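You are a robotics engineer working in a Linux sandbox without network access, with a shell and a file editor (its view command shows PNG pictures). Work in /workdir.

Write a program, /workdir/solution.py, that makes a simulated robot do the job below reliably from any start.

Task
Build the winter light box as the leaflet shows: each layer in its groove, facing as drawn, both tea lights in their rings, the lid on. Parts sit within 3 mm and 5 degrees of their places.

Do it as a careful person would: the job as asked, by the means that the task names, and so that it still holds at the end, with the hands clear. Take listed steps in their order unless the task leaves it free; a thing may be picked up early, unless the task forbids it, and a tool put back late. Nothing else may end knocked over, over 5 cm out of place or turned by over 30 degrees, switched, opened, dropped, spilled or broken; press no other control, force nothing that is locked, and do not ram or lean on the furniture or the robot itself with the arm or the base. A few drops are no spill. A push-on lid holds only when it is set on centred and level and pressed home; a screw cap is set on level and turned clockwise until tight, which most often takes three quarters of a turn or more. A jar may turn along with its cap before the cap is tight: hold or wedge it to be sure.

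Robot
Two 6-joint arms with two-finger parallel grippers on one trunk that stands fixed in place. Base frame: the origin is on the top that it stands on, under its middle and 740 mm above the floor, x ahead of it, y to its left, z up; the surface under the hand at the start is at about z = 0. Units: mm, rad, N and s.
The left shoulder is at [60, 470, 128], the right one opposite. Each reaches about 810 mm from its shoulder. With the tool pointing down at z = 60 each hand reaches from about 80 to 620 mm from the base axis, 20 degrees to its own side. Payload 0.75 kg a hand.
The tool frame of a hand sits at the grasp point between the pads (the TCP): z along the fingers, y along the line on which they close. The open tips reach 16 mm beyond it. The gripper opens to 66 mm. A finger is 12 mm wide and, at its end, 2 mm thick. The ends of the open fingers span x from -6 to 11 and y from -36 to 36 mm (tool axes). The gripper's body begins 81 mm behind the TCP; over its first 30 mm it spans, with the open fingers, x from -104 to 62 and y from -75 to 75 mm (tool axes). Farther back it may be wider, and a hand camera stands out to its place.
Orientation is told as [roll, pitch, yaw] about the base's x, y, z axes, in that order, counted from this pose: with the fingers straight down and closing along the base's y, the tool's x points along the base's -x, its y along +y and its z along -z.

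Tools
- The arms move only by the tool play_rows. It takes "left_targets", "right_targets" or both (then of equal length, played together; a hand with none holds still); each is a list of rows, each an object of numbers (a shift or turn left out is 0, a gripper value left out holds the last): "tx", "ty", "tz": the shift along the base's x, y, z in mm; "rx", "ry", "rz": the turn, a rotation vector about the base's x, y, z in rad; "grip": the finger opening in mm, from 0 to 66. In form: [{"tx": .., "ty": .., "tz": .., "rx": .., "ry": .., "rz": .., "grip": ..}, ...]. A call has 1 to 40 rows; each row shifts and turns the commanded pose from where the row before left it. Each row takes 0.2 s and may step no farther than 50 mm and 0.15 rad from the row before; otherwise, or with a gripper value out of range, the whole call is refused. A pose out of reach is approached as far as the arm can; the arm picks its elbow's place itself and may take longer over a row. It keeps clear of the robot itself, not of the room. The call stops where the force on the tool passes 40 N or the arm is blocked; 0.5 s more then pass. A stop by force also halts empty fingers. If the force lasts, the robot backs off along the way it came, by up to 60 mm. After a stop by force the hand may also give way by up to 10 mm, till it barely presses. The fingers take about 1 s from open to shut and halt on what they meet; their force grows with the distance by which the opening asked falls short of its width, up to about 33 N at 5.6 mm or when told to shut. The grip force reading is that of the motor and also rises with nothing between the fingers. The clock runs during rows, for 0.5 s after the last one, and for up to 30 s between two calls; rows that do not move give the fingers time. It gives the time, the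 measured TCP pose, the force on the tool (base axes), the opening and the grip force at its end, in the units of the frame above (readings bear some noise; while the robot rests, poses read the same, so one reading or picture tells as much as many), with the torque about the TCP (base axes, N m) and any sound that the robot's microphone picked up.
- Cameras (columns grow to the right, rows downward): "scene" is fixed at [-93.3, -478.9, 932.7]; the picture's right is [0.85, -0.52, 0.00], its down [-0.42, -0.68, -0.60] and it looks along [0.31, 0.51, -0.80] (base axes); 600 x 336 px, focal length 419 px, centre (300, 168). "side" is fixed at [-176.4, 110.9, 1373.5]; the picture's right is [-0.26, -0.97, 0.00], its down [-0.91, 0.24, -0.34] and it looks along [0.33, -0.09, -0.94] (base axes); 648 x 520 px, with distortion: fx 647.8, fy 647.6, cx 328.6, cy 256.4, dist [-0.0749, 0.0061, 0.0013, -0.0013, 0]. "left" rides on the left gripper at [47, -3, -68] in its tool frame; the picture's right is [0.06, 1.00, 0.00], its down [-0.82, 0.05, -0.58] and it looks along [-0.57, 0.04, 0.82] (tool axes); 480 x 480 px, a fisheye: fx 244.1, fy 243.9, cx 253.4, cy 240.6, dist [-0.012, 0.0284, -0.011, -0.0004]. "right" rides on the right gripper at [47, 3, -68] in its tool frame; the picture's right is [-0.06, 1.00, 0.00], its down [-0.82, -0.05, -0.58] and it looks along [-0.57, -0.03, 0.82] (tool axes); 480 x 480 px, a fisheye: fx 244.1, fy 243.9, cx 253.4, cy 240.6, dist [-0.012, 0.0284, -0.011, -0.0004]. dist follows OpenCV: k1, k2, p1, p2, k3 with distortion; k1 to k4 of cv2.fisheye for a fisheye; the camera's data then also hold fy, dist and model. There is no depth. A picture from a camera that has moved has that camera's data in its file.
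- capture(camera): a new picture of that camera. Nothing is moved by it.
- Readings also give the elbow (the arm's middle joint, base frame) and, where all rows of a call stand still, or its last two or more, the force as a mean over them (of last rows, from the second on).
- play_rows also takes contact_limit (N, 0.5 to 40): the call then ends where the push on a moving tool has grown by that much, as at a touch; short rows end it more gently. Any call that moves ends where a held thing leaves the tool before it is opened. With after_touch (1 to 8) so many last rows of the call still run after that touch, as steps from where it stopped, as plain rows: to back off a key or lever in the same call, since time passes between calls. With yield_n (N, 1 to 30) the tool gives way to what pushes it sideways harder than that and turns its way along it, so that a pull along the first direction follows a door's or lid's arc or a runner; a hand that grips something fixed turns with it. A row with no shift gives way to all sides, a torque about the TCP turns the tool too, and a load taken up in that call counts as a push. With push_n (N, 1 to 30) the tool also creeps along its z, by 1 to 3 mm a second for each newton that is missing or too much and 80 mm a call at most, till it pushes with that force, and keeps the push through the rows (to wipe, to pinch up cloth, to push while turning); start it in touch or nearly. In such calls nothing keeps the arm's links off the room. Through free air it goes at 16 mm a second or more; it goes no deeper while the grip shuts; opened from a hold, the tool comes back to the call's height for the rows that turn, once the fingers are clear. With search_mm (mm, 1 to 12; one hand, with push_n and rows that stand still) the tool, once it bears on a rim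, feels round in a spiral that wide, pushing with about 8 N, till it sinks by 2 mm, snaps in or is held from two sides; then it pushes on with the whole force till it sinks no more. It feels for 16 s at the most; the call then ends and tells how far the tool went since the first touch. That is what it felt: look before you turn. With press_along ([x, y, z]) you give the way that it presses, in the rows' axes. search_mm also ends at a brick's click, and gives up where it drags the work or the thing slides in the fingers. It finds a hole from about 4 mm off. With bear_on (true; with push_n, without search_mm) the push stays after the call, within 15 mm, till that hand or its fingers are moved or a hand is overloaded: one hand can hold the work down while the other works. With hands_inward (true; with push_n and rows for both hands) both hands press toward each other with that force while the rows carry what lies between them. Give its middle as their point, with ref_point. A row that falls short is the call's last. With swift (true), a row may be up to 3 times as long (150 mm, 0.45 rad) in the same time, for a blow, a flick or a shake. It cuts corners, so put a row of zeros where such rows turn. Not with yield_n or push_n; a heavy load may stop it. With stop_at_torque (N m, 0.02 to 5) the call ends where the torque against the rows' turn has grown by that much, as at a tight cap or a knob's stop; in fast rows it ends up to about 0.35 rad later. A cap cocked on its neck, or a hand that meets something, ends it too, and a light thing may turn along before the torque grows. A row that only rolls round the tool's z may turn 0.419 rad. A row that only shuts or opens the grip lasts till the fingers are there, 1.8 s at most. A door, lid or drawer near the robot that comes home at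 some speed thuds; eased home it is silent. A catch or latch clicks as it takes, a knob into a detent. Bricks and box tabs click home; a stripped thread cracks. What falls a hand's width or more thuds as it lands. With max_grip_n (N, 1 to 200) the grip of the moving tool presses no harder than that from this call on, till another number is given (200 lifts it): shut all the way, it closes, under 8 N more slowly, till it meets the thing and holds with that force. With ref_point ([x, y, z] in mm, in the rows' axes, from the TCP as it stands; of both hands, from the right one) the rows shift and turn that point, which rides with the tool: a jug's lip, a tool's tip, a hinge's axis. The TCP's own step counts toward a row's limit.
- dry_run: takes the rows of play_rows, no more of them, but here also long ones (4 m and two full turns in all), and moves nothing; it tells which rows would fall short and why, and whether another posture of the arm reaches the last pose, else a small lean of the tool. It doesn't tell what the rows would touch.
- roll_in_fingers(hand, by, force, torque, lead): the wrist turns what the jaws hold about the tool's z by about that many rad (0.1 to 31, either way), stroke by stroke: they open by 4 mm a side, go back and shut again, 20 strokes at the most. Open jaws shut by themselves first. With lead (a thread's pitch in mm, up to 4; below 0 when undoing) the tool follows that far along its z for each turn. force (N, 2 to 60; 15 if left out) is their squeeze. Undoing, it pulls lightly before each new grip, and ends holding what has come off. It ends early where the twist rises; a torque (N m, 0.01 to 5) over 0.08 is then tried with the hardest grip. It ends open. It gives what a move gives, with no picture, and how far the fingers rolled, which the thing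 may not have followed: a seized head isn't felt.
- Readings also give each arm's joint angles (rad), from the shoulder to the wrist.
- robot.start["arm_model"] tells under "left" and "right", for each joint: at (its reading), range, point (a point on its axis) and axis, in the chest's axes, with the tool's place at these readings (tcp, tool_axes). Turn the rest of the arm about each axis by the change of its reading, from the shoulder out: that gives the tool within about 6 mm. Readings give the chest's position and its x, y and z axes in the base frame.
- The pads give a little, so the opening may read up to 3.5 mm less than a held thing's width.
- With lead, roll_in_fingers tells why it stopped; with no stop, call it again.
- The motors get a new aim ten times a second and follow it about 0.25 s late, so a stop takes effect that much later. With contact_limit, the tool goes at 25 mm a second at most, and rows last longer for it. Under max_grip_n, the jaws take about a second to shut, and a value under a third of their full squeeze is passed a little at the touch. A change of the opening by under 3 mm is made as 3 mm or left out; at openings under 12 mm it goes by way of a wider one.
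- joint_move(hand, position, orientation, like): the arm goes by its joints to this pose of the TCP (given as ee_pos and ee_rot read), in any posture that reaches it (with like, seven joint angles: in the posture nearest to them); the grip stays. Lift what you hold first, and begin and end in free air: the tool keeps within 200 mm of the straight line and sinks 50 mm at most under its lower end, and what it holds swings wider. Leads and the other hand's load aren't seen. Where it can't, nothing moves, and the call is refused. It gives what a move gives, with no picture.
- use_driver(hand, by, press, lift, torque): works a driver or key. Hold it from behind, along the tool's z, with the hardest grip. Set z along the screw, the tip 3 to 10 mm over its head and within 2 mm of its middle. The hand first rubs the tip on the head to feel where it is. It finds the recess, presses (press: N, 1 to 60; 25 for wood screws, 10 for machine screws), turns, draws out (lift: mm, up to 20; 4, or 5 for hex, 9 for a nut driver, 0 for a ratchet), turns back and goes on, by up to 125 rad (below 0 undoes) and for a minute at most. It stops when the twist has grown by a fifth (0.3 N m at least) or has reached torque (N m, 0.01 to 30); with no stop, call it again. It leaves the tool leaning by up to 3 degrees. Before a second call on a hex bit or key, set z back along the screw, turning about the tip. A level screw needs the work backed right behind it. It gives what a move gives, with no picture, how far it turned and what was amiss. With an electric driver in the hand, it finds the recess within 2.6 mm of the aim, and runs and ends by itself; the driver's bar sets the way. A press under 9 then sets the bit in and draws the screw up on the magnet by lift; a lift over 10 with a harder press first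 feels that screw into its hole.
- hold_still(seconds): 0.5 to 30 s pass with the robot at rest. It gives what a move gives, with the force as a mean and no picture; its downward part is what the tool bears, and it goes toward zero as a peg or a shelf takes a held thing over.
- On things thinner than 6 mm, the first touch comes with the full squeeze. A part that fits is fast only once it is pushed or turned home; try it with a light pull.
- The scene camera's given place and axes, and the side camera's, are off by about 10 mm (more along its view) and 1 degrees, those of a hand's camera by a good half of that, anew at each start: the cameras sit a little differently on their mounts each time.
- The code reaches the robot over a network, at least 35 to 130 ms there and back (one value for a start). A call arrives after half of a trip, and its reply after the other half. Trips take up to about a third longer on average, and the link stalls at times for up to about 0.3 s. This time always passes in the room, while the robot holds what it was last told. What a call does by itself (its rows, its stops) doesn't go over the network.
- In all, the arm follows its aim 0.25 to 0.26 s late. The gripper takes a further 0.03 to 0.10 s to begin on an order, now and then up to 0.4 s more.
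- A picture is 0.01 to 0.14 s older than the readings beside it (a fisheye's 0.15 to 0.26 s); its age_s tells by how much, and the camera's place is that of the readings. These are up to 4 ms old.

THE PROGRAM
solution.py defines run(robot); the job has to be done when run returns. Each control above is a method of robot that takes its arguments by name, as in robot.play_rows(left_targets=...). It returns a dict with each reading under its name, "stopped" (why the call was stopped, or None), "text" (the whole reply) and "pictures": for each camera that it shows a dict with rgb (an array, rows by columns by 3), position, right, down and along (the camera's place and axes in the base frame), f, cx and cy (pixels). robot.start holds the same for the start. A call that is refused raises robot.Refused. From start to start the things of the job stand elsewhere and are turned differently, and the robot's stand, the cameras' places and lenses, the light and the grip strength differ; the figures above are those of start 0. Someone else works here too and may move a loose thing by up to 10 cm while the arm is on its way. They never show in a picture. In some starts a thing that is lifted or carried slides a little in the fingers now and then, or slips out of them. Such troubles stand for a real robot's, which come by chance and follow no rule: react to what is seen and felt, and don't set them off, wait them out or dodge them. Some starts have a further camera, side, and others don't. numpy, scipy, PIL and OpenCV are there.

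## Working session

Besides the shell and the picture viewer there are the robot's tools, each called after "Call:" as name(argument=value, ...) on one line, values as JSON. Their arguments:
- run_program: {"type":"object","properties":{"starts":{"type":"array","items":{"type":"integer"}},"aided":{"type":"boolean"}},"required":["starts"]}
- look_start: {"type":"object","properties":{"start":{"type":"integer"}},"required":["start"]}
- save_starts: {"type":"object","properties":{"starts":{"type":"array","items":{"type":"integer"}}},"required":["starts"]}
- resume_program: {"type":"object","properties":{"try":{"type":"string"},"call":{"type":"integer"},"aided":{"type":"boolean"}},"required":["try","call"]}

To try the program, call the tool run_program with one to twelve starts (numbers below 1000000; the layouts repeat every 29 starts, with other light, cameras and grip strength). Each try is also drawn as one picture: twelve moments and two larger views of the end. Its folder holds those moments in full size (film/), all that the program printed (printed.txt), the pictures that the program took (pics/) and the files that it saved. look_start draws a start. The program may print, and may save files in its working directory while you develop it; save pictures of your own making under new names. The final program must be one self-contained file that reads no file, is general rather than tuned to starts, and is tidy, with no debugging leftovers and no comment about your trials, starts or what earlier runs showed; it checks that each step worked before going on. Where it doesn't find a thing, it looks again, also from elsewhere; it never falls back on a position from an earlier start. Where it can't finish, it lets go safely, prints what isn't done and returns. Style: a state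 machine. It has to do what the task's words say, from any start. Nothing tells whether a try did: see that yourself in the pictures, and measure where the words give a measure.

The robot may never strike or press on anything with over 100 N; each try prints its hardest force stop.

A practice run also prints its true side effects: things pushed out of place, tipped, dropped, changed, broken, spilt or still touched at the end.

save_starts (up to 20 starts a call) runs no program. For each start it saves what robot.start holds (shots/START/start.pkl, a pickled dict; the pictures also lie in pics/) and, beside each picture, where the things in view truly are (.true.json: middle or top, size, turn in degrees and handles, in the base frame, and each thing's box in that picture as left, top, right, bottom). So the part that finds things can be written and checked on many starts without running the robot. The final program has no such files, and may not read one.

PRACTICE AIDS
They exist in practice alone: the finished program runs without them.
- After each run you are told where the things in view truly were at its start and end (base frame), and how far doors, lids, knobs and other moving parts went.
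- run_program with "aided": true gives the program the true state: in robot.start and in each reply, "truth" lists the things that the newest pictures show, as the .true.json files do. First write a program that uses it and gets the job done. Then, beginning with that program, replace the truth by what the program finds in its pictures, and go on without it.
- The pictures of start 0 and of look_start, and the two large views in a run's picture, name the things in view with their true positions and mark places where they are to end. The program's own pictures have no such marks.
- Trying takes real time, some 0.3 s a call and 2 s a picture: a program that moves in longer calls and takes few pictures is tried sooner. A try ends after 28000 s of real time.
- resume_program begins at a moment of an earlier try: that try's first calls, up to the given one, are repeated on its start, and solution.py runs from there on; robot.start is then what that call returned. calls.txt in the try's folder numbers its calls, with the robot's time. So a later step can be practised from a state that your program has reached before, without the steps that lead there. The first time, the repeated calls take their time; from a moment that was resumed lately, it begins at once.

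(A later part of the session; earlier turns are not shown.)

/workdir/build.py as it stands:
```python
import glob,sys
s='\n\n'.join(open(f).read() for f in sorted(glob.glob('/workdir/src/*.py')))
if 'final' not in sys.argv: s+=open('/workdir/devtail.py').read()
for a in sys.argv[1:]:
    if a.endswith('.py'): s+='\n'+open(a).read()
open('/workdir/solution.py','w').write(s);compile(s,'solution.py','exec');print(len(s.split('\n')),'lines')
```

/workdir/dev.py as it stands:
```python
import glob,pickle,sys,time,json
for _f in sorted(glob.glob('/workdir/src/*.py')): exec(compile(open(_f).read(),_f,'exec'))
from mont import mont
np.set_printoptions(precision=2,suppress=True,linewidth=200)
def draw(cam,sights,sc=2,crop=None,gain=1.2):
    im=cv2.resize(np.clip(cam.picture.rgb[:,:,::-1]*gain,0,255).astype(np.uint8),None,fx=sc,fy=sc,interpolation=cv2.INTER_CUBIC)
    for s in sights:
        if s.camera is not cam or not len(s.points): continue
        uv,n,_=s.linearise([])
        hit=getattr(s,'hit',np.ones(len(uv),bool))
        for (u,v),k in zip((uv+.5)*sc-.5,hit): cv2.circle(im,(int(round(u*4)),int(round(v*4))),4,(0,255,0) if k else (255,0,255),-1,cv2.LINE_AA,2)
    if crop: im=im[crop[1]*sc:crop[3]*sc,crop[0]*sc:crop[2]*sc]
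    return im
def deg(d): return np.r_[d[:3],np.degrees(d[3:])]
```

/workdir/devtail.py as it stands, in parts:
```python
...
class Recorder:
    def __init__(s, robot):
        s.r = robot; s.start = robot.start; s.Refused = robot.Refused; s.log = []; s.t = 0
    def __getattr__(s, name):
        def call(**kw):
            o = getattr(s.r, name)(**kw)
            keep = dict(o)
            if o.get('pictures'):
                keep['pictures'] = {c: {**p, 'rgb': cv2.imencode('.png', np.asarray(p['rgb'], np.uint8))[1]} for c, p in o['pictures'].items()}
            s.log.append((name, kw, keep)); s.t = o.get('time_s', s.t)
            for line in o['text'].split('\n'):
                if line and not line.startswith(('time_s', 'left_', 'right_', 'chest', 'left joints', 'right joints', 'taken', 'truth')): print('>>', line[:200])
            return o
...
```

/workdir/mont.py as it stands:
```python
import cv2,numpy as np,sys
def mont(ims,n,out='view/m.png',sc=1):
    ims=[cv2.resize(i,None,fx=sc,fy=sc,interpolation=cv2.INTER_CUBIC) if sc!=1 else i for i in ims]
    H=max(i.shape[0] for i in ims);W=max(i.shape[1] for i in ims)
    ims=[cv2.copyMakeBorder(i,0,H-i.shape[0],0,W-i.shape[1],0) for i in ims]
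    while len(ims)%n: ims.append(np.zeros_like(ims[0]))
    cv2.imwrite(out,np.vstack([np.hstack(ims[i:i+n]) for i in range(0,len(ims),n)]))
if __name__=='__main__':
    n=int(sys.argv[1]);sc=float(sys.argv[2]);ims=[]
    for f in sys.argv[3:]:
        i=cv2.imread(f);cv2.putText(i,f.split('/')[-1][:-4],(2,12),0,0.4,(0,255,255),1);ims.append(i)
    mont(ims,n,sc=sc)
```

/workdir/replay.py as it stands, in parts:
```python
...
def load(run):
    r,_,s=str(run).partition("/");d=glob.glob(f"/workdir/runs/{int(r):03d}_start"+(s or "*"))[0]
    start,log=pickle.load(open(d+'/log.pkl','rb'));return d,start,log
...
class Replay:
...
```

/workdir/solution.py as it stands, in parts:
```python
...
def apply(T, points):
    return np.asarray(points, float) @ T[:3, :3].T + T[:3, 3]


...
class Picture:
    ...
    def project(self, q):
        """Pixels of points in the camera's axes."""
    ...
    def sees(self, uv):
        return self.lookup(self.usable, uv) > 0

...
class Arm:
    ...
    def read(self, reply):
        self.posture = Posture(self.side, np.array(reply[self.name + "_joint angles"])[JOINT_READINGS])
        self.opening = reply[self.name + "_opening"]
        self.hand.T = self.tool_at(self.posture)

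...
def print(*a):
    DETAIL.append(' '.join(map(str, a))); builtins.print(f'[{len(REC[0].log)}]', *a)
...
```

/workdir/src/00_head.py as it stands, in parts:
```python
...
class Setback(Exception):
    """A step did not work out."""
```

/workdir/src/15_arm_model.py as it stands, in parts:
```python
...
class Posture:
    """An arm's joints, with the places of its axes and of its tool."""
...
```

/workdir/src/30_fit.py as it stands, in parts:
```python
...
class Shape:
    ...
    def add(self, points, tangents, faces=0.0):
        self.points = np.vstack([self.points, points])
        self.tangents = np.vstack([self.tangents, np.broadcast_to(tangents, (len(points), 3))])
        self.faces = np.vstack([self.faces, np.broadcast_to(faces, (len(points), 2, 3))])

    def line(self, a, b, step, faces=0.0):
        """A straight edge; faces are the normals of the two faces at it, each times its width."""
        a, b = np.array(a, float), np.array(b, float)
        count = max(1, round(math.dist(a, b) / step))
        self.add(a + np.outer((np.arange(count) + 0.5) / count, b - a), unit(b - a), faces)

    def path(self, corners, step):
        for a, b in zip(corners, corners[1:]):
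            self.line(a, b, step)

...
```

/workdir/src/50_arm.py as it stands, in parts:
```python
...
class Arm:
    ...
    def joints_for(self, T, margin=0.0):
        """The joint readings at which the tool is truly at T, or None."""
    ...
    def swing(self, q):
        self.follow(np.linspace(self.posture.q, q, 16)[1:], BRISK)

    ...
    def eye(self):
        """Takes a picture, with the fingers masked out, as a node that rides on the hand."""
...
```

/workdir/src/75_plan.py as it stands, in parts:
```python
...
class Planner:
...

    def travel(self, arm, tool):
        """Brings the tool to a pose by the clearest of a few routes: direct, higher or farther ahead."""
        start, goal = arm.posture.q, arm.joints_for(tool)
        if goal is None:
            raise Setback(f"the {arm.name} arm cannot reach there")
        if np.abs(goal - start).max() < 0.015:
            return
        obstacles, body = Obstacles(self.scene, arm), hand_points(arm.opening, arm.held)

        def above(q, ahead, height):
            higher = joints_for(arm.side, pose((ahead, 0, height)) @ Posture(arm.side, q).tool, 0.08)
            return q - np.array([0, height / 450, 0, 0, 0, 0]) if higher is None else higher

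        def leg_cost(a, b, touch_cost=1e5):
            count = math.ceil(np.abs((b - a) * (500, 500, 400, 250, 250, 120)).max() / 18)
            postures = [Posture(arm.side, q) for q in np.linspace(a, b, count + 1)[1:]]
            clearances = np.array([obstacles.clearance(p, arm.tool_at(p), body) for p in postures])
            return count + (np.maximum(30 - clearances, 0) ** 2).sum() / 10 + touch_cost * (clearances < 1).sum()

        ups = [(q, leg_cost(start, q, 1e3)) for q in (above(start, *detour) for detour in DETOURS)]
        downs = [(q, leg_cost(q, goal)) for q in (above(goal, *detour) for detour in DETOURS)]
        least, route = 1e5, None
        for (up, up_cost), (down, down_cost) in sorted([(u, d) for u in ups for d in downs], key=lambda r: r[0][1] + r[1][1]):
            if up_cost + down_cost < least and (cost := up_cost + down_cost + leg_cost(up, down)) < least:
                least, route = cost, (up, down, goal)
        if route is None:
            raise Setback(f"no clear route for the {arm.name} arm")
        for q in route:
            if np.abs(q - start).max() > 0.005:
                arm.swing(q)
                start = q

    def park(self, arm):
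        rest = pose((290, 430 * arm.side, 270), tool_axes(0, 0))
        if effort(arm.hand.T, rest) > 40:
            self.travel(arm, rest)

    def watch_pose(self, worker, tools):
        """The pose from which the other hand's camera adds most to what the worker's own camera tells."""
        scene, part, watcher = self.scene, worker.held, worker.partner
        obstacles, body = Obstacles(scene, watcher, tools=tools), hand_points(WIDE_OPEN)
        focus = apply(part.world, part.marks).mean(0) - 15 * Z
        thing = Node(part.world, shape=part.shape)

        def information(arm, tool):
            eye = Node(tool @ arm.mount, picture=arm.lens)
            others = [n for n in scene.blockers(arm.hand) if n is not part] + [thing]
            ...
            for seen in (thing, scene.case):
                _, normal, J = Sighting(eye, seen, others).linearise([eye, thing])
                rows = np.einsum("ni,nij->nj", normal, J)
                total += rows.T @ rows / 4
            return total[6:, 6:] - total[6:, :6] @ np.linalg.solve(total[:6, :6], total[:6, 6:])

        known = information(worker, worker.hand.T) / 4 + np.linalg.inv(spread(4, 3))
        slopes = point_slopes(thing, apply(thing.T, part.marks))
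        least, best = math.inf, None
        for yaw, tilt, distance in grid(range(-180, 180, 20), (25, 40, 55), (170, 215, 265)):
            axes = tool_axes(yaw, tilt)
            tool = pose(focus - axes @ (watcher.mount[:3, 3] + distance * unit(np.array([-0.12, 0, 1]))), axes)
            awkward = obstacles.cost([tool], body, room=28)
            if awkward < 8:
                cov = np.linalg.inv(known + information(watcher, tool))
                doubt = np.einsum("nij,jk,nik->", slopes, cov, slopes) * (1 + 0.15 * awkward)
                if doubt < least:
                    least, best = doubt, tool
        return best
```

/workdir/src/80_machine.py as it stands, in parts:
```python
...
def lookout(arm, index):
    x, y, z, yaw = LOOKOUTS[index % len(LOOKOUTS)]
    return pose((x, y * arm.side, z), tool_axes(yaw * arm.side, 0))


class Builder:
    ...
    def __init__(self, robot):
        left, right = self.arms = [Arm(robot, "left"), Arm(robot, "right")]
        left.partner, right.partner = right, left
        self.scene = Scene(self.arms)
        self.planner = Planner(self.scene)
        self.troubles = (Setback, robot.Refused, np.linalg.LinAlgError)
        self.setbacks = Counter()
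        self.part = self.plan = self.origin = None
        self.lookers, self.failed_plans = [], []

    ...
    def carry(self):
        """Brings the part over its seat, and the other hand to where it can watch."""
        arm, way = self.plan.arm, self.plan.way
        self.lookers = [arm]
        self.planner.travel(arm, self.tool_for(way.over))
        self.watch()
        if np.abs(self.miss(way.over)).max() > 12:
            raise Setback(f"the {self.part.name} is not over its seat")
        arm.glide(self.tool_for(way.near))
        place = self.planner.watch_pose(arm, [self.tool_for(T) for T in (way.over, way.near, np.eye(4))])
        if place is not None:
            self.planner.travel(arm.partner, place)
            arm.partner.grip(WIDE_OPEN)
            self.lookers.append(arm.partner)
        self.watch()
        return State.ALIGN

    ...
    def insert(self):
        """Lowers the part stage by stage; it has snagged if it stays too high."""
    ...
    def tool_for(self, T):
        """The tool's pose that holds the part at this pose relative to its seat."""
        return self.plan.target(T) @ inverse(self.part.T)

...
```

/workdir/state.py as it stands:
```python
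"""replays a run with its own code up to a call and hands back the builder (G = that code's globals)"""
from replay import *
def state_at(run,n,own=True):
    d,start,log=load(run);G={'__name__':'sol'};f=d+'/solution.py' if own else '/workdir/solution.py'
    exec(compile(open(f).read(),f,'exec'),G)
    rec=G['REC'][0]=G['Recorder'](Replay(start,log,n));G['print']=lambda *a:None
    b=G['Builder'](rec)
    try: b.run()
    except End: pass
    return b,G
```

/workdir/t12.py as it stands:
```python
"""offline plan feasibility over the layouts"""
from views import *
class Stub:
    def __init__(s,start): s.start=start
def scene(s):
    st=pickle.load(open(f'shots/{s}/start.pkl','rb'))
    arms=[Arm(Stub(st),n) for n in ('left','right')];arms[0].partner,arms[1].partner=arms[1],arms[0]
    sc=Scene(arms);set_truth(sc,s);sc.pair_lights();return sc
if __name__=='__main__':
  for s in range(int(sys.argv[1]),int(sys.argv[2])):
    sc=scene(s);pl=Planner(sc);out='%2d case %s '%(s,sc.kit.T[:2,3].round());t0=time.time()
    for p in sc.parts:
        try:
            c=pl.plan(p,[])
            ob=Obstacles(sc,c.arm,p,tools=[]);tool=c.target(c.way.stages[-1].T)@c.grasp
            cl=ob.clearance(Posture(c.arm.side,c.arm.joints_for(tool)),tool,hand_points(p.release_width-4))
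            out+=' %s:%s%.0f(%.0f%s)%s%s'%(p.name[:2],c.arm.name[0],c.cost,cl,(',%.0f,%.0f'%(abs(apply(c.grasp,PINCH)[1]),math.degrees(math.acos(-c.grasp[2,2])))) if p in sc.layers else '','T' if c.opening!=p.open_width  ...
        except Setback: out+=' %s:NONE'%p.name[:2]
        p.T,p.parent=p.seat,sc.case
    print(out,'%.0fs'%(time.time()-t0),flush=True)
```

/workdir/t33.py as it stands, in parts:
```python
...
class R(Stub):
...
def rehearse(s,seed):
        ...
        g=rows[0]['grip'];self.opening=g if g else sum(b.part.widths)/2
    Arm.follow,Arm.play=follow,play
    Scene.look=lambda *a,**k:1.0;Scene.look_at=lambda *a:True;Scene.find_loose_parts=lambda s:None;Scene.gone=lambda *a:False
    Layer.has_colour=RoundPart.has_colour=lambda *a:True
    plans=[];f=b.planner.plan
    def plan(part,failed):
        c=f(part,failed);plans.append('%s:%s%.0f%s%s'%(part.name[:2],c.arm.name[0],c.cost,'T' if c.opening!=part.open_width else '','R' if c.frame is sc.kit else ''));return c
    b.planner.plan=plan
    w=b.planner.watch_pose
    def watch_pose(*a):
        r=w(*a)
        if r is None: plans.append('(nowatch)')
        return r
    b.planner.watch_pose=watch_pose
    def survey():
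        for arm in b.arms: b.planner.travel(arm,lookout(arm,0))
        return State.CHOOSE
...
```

```bash
cd /workdir && cat > t34.py <<'E'
"""rectified leaflet, averaged over the best pictures of a run"""
from dev import *
from state import state_at
from replay import *
d,start,log=load('21/1052');G={'__name__':'sol'};exec(compile(open(d+'/solution.py').read(),'s','exec'),G)
G['note']=lambda *a:None;G['print']=lambda *a:None
best=[]
u,v=np.meshgrid(np.arange(250,-250,-.33),np.arange(300,0,-.33));P=np.stack([0*u,u,v],-1)
def hook(sc,n,part):
    for e in sc.eyes:
        T=G['inverse'](e.world)@sc.leaflet.world
        uv=e.picture.project(G['apply'](T,P[::20,::20].reshape(-1,3))).reshape(*P[::20,::20].shape[:2],2)
        ok=e.picture.sees(uv);res=np.linalg.norm(np.diff(uv,axis=1),axis=2)[:-1]*np.linalg.norm(np.diff(uv,axis=0),axis=2)[:,:-1]
        best.append(((np.sqrt(res)*ok[:-1,:-1]).mean(),n,e.picture,T));best.sort(key=lambda b:-b[0]);del best[4:]
G['HOOK'][0]=hook
try: G['run'](Replay(start,log,130))
except End: pass
ims=[]
for s,n,p,T in best[:2]:
    uv=p.project(apply(T,P.reshape(-1,3))).reshape(*P.shape[:2],2).astype(np.float32)
    ims.append(np.clip(cv2.remap(p.rgb,uv,None,cv2.INTER_CUBIC)[:,:,::-1]*1.4,0,255).astype(np.uint8));print(s,n)
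mont(ims,1)
E
python t34.py; ls view
```

```text
2.739298713044702 19
2.5415232076280727 21
R.npy
a.png
keep_15_9.pkl
keep_16_53.pkl
keep_16_55.pkl
keep_16_56.pkl
m.png
m2.png
```

View /workdir/view/m.png

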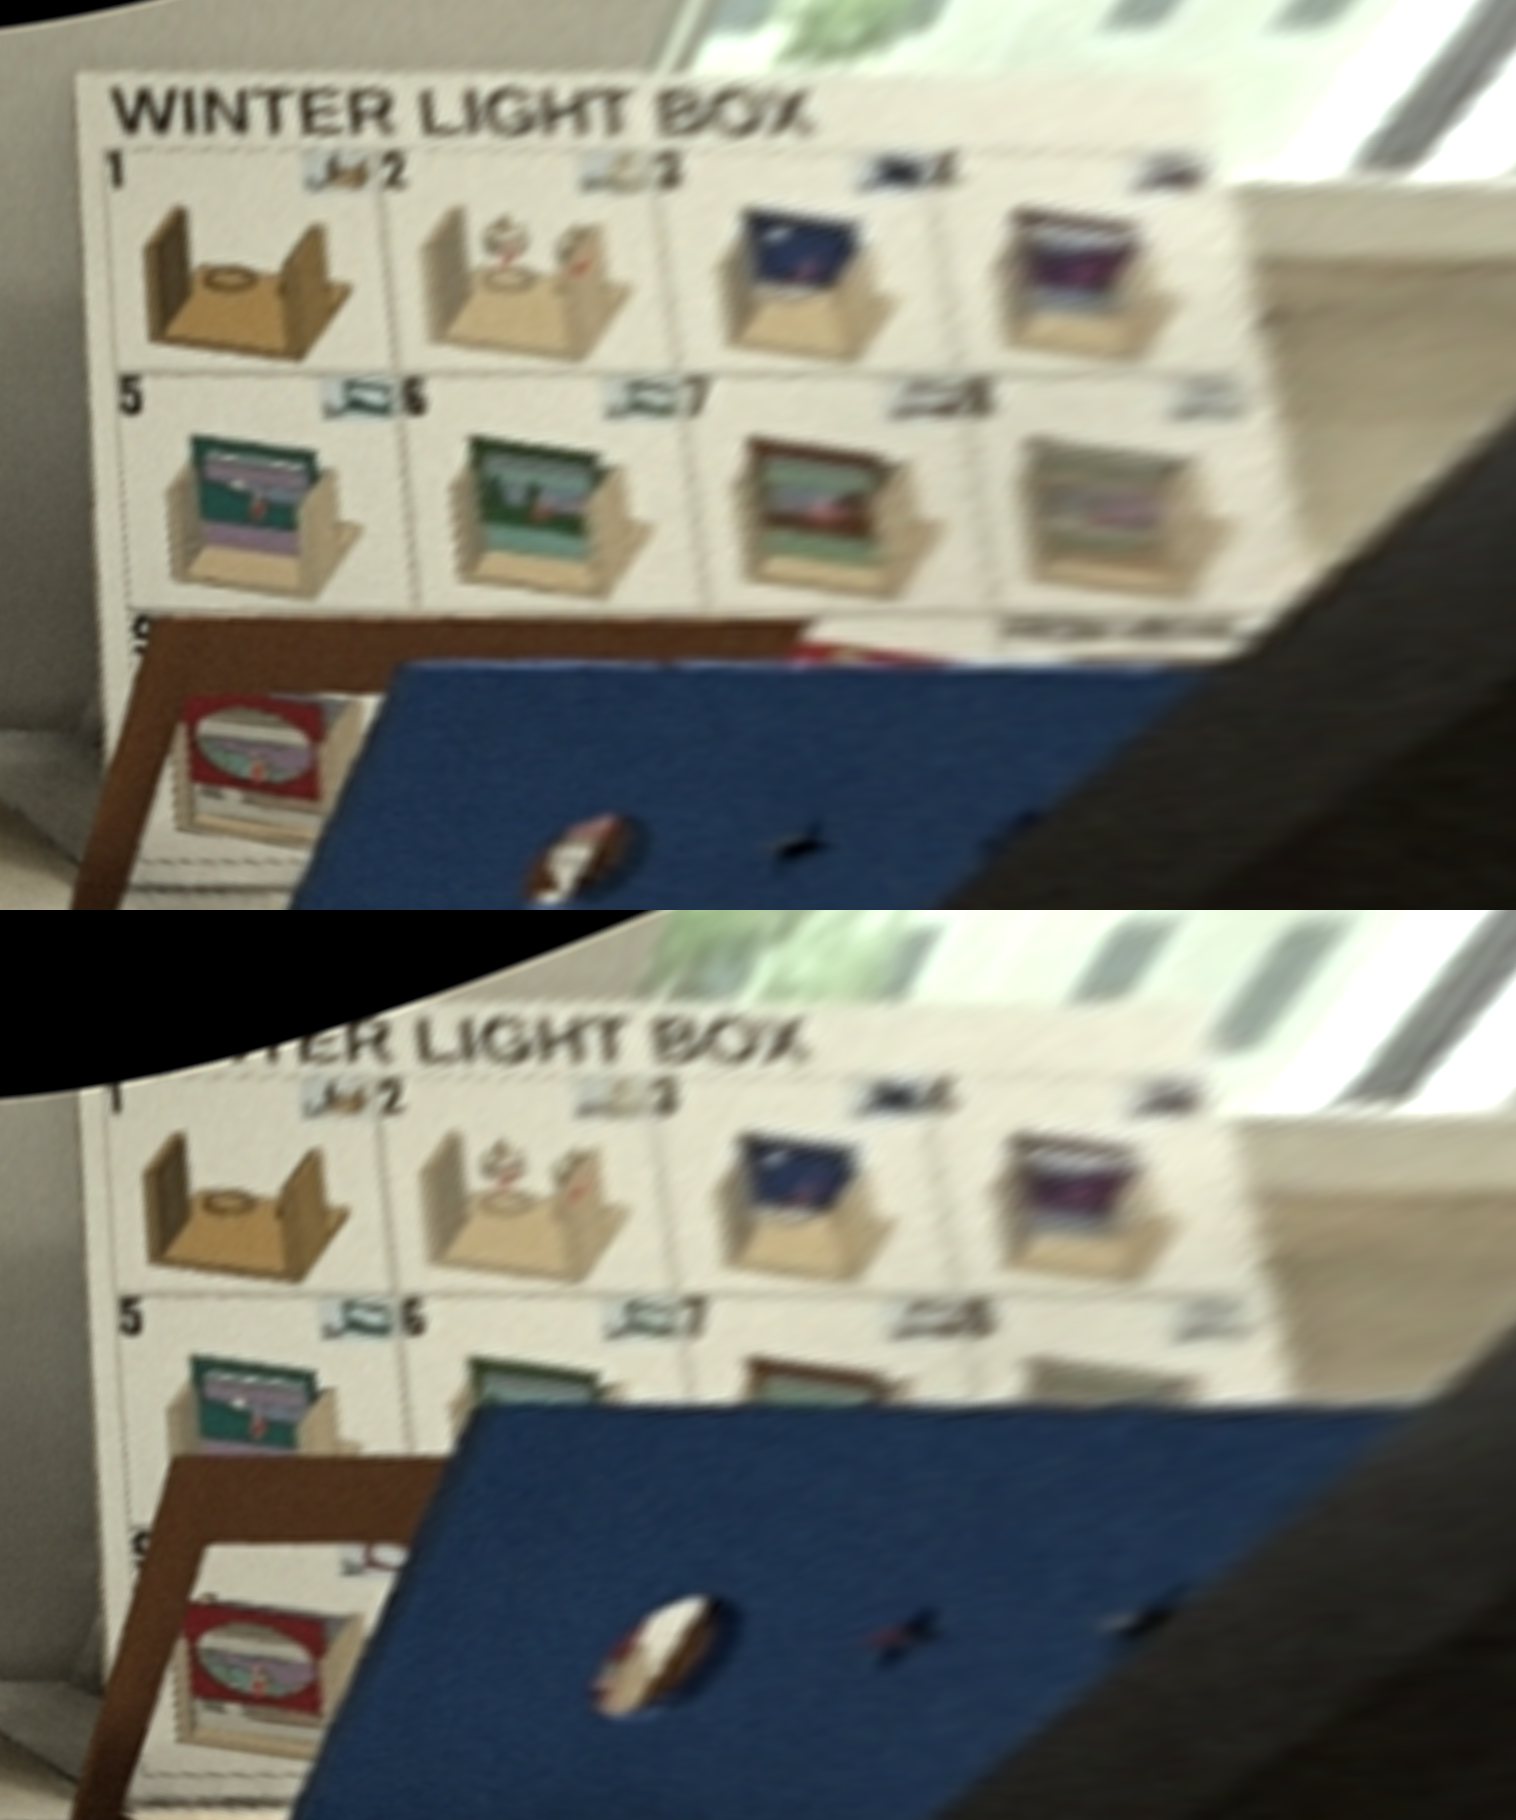

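```bash
cd /workdir && python - <<'E'
s=open('devtail.py').read()
s=s.replace("'taken', 'truth')): print('>>', line[:200])","'taken', 'truth')) and line not in s.said: s.said.add(line) if 'so far' in line else 0; print('>>', line[:200])").replace("s.log = []; s.t = 0","s.log = []; s.t = 0; s.said = set()")
open('devtail.py','w').write(s)
E
python build.py; (python t33.py 0 29 2 > /tmp/r2.txt 2>&1 &); sleep 560; cut -c1-300 /tmp/r1.txt | sed 's/bl:l.*re:r1[0-9]//'
```

```text
1802 lines
0 [225.  30.] [[59, 291], [118, 241], [121, -270]] wall 151 left tea light le:l5 (nowatch) ri:l5  li:r5 OK
1 [225.  30.] [[88, 278], [162, 248], [187, -137]] wall 120 left tea light le:l5 (nowatch) ri:l6  li:r5 OK
2 [225. -20.] [[125, 213], [133, 164], [91, -199]] wall 127  le:l5 (nowatch) ri:l6  li:r5 OK
3 [175. -20.] [[223, 343], [72, 151], [106, -268]] wall 103 white layer le:l5 (nowatch) ri:l6  li:r6 OK
4 [175.  30.] [[225, 334], [74, 248], [76, -146]] wall 100 lid le:l7 (nowatch) ri:l5  li:r6 OK
5 [275. -70.] [[253, 301], [139, 151], [217, -216]] wall 42 left tea light le:l7R le:r5 ri:r8  li:r5 OK
6 [325. -20.] [[220, 335], [180, -111], [276, -338]] wall 104 left tea light le:l7R le:r7 ri:r5 (nowatch)  li:r5 OK
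7 [275.  80.] [[299, 459], [183, 197], [143, -166]] wall 188 green layer le:l5 (nowatch) ri:l5  li:r4R li:l5 OK
8 [275. -70.] [[375, 326], [220, 160], [210, -269]] wall 77  le:l7R le:r5 ri:r8R (nowatch) ri:r6 (nowatch)  li:r5 OK
9 [225.  30.] [[222, 376], [75, 154], [246, -324]] wall 157 left tea light le:l6 (nowatch) ri:l5  li:r5 OK
10 [225. -20.] [[242, 345], [52, 189], [153, -263]] wall 109 right tea light le:l5 (nowatch) ri:l6  li:r5 OK
11 [ 275. -120.] [[292, 259], [236, 228], [95, -277]] wall 28  le:l9R le:r5 ri:l9R ri:r5 (nowatch)  li:r5 OK
12 [175.  30.] [[73, 306], [126, 192], [109, -279]] wall 123 white layer le:l7 (nowatch) ri:l6  li:r6 OK
13 [275. -70.] [[224, 158], [164, -228], [258, -401]] wall 77 left tea light le:r8R le:r5 ri:r5 (nowatch)  li:r5 OK
14 [225. -20.] [[54, 220], [75, 87], [89, -213]] wall 121 left tea light le:l5 (nowatch) ri:l6  li:r6 OK
15 [175. -20.] [[156, 328], [428, 272], [42, -218]] wall 94 left tea light le:l7 (nowatch) ri:l11  li:r5 OK
16 [225.  30.] [[202, 404], [128, 278], [115, -221]] wall 133 right tea light le:l9 (nowatch) ri:l5  li:r5 OK
17 [225. -20.] [[362, 307], [176, 206], [116, -278]] wall 68 lid le:l5 (nowatch) ri:l7  li:r5 OK
18 [275. -70.] [[311, 302], [137, 112], [265, -407]] wall 66 left tea light le:l7R le:r5 ri:r7  li:r5 OK
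19 [275.  30.] [[220, 378], [85, 175], [155, -110]] wall 149 purple layer le:l6 (nowatch) ri:l6  li:r6 OK
20 [225. -20.] [[84, 204], [85, 70], [162, -183]] wall 127  le:l5 (nowatch) ri:r6 (nowatch)  li:r5 OK
21 [325.  80.] [[246, 384], [225, 193], [157, -111]] wall 220 left tea light le:l5 (nowatch) ri:l6  li:l6 OK
22 [225. -20.] [[143, 186], [113, 126], [176, -202]] wall 127  le:l5 (nowatch) ri:l6  li:r5 OK
23 [325. -20.] [[160, 306], [202, 121], [252, -266]] wall 121 left tea light le:l7R le:r7 ri:l8  li:r5 OK
```

```bash
cd /workdir && python - <<'E'
import json,glob,collections,pickle
Y=collections.defaultdict(set)
for f in glob.glob('/workdir/shots/*/pics/*.true.json'):
    for t in json.load(open(f))['things']:
        if 'layer' not in t['name']: Y[t['name']].add(t.get('yaw'))
for k,v in Y.items(): print(k,sorted(v,key=str)[:40])
for d in sorted(glob.glob('runs/021_*')):
    start,log=pickle.load(open(d+'/log.pkl','rb'))
    T=[[t for t in o.get('truth',[]) if 'lid' in t['name']] for n,k,o in log];T=[t[0] for t in T if t]
    print(d,T[0]['yaw'],T[-1]['yaw'],T[-1]['size'])
E
```

```text
battery tea light [-100.0, -108.0, -111.0, -117.0, -134.0, -14.0, -146.0, -148.0, -149.0, -164.0, -179.0, -19.0, -21.0, -26.0, -29.0, -42.0, -43.0, -52.0, -6.0, -64.0, -71.0, -79.0, -80.0, -91.0, 100.0, 101.0, 103.0, 120.0, 121.0, 124.0, 125.0, 142.0, 145.0, 158.0, 159.0, 16.0, 167.0, 178.0, 179.0, 38.0]
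red case lid [-102.0, -103.0, -104.0, -106.0, -114.0, -116.0, -117.0, -136.0, -140.0, -145.0, -34.0, -39.0, -46.0, -56.0, -66.0, -80.0, -81.0, -85.0, -86.0, -89.0, -92.0, 101.0, 14.0, 150.0, 159.0, 161.0, 18.0, 40.0, 91.0, 95.0]
grooved case [-90.0]
beige project board [-90.0]
light box leaflet [-90.0, -91.0]
runs/021_start1005 -34.0 92.0 [148.0, 104.0, 36.0]
runs/021_start1018 159.0 89.0 [148.0, 104.0, 36.0]
runs/021_start1024 -89.0 -91.0 [148.0, 104.0, 36.0]
runs/021_start1026 95.0 91.0 [148.0, 104.0, 36.0]
runs/021_start1045 -81.0 -89.0 [148.0, 104.0, 36.0]
runs/021_start1046 150.0 90.0 [148.0, 104.0, 36.0]
runs/021_start1049 161.0 90.0 [148.0, 104.0, 36.0]
runs/021_start1052 -106.0 -91.0 [148.0, 104.0, 36.0]
runs/021_start1056 -136.0 -88.0 [148.0, 104.0, 36.0]
runs/021_start45 -117.0 -88.0 [148.0, 104.0, 36.0]
```

```bash
cd /workdir && sleep 300; cat /tmp/r1.txt /tmp/r2.txt | grep -c OK; cat /tmp/r1.txt /tmp/r2.txt | grep -v OK | cut -c1-400; cat /tmp/r1.txt /tmp/r2.txt | grep -o "wall [-0-9]*" | sort -k2 -n | head -5; pgrep -f t33.py; python -c "
for L in (5,11,25,13,8,16,1,26,18,17): print(L,[s for s in range(1100,1130) if s%29==L])"
```

```text
56
4 [175.  30.] [[256, 344], [73, 304], [63, -288]] wall 123 white layer le:l5 (nowatch) ri:l7 bl:l7 pu:r10 te:l10 gr:r10 br:l10 wh:l10 re:r13 li:r6 li:r6 ['Setback in CARRY: no clear route for the left arm', 'The light box is built.']
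13 [275. -70.] [[172, 241], [153, -253], [153, -270]] wall 39 left tea light le:l7R le:r5 ['Setback in APPROACH: there is no way to take the right tea light to its place', 'Not done: right tea light, blue layer, purple layer, teal layer, green layer, brown layer, white layer, red layer, lid']
wall 28
wall 28
wall 39
wall 42
wall 46
5 [1107]
11 [1113]
25 [1127]
13 [1115]
8 [1110]
16 [1118]
1 [1103]
26 [1128]
18 [1120]
17 [1119]
```

```bash
cd /workdir && python - <<'E'
def sub(f,a,b):
    s=open(f).read();assert s.count(a)==1,(f,a);open(f,'w').write(s.replace(a,b))
f='src/75_plan.py'
sub(f,'''    def travel(self, arm, tool):
        """Brings the tool to a pose by the clearest of a few routes: direct, higher or farther ahead."""
        start, goal = arm.posture.q, arm.joints_for(tool)
        if goal is None:
            raise Setback(f"the {arm.name} arm cannot reach there")
        if np.abs(goal - start).max() < 0.015:
            return
''','''    def route(self, arm, tool):
        """The clearest of a few routes to a pose (direct, higher or farther ahead), or None."""
        start, goal = arm.posture.q, arm.joints_for(tool)
        if goal is None:
            return None
        if np.abs(goal - start).max() < 0.015:
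            return []
''')
sub(f,'''                least, route = cost, (up, down, goal)
        if route is None:
            raise Setback(f"no clear route for the {arm.name} arm")
        for q in route:
            if np.abs(q - start).max() > 0.005:
                arm.swing(q)
                start = q
''','''                least, route = cost, (up, down, goal)
        return route and [q for before, q in zip((start, *route), route) if np.abs(q - before).max() > 0.005]

    def travel(self, arm, *tools):
        """Brings the tool to the first of these poses to which there is a clear route."""
        for tool in tools:
            route = self.route(arm, tool)
            if route is not None:
                for q in route:
                    arm.swing(q)
                return
        raise Setback(f"there is no clear route for the {arm.name} arm")
''')
sub(f,'''    def watch_pose(self, worker, tools):
        """The pose from which the other hand's camera adds most to what the worker's own camera tells."""''','''    def watch_poses(self, worker, tools):
        """The few poses from which the other hand's camera adds most to what the worker's own camera tells."""''')
sub(f,'''        least, best = math.inf, None
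        for yaw, tilt, distance''','''        choices = []
        for yaw, tilt, distance''')
sub(f,'''                doubt = np.einsum("nij,jk,nik->", slopes, cov, slopes) * (1 + 0.15 * awkward)
                if doubt < least:
                    least, best = doubt, tool
        return best
''','''                choices.append((np.einsum("nij,jk,nik->", slopes, cov, slopes) * (1 + 0.15 * awkward), tool))
        return [tool for _, tool in sorted(choices, key=lambda choice: choice[0])[:5]]
''')
f='src/80_machine.py'
sub(f,'''        place = self.planner.watch_pose(arm, [self.tool_for(T) for T in (way.over, way.near, np.eye(4))])
        if place is not None:
            self.planner.travel(arm.partner, place)
''','''        places = self.planner.watch_poses(arm, [self.tool_for(T) for T in (way.over, way.near, np.eye(4))])
        if places:
            self.planner.travel(arm.partner, *places)
''')
sub(f,"(Setback, robot.Refused, np.linalg.LinAlgError)","(Setback, robot.Refused, ValueError, cv2.error)")
s=open('t33.py').read().replace('watch_pose','watch_poses').replace('if r is None:','if not r:');open('t33.py','w').write(s)
E
python build.py; python t33.py 4 5 2 | cut -c1-300; python - <<'E'
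import sys;sys.path.insert(0,'/workdir')
from dev import *
class A: side=1
for i in range(5):
    q=joints_for(1,lookout(A,i));print(i,Posture(1,q).joints[2])
print(issubclass(np.linalg.LinAlgError,ValueError))
E
```

```text
1805 lines
4 [175.  30.] [[256, 344], [73, 304], [63, -288]] wall 123 white layer le:l5 (nowatch) ri:l7 bl:l7 pu:r10 te:l10 gr:r10 br:l10 wh:l10 re:r13 li:r6 OK
0 [ 41.94 498.37 432.  ]
1 [ 81.87 438.91 431.48]
2 [120.02 427.98 424.95]
3 [ 90.7  412.21 426.77]
4 [ 92.39 462.91 432.05]
True
```

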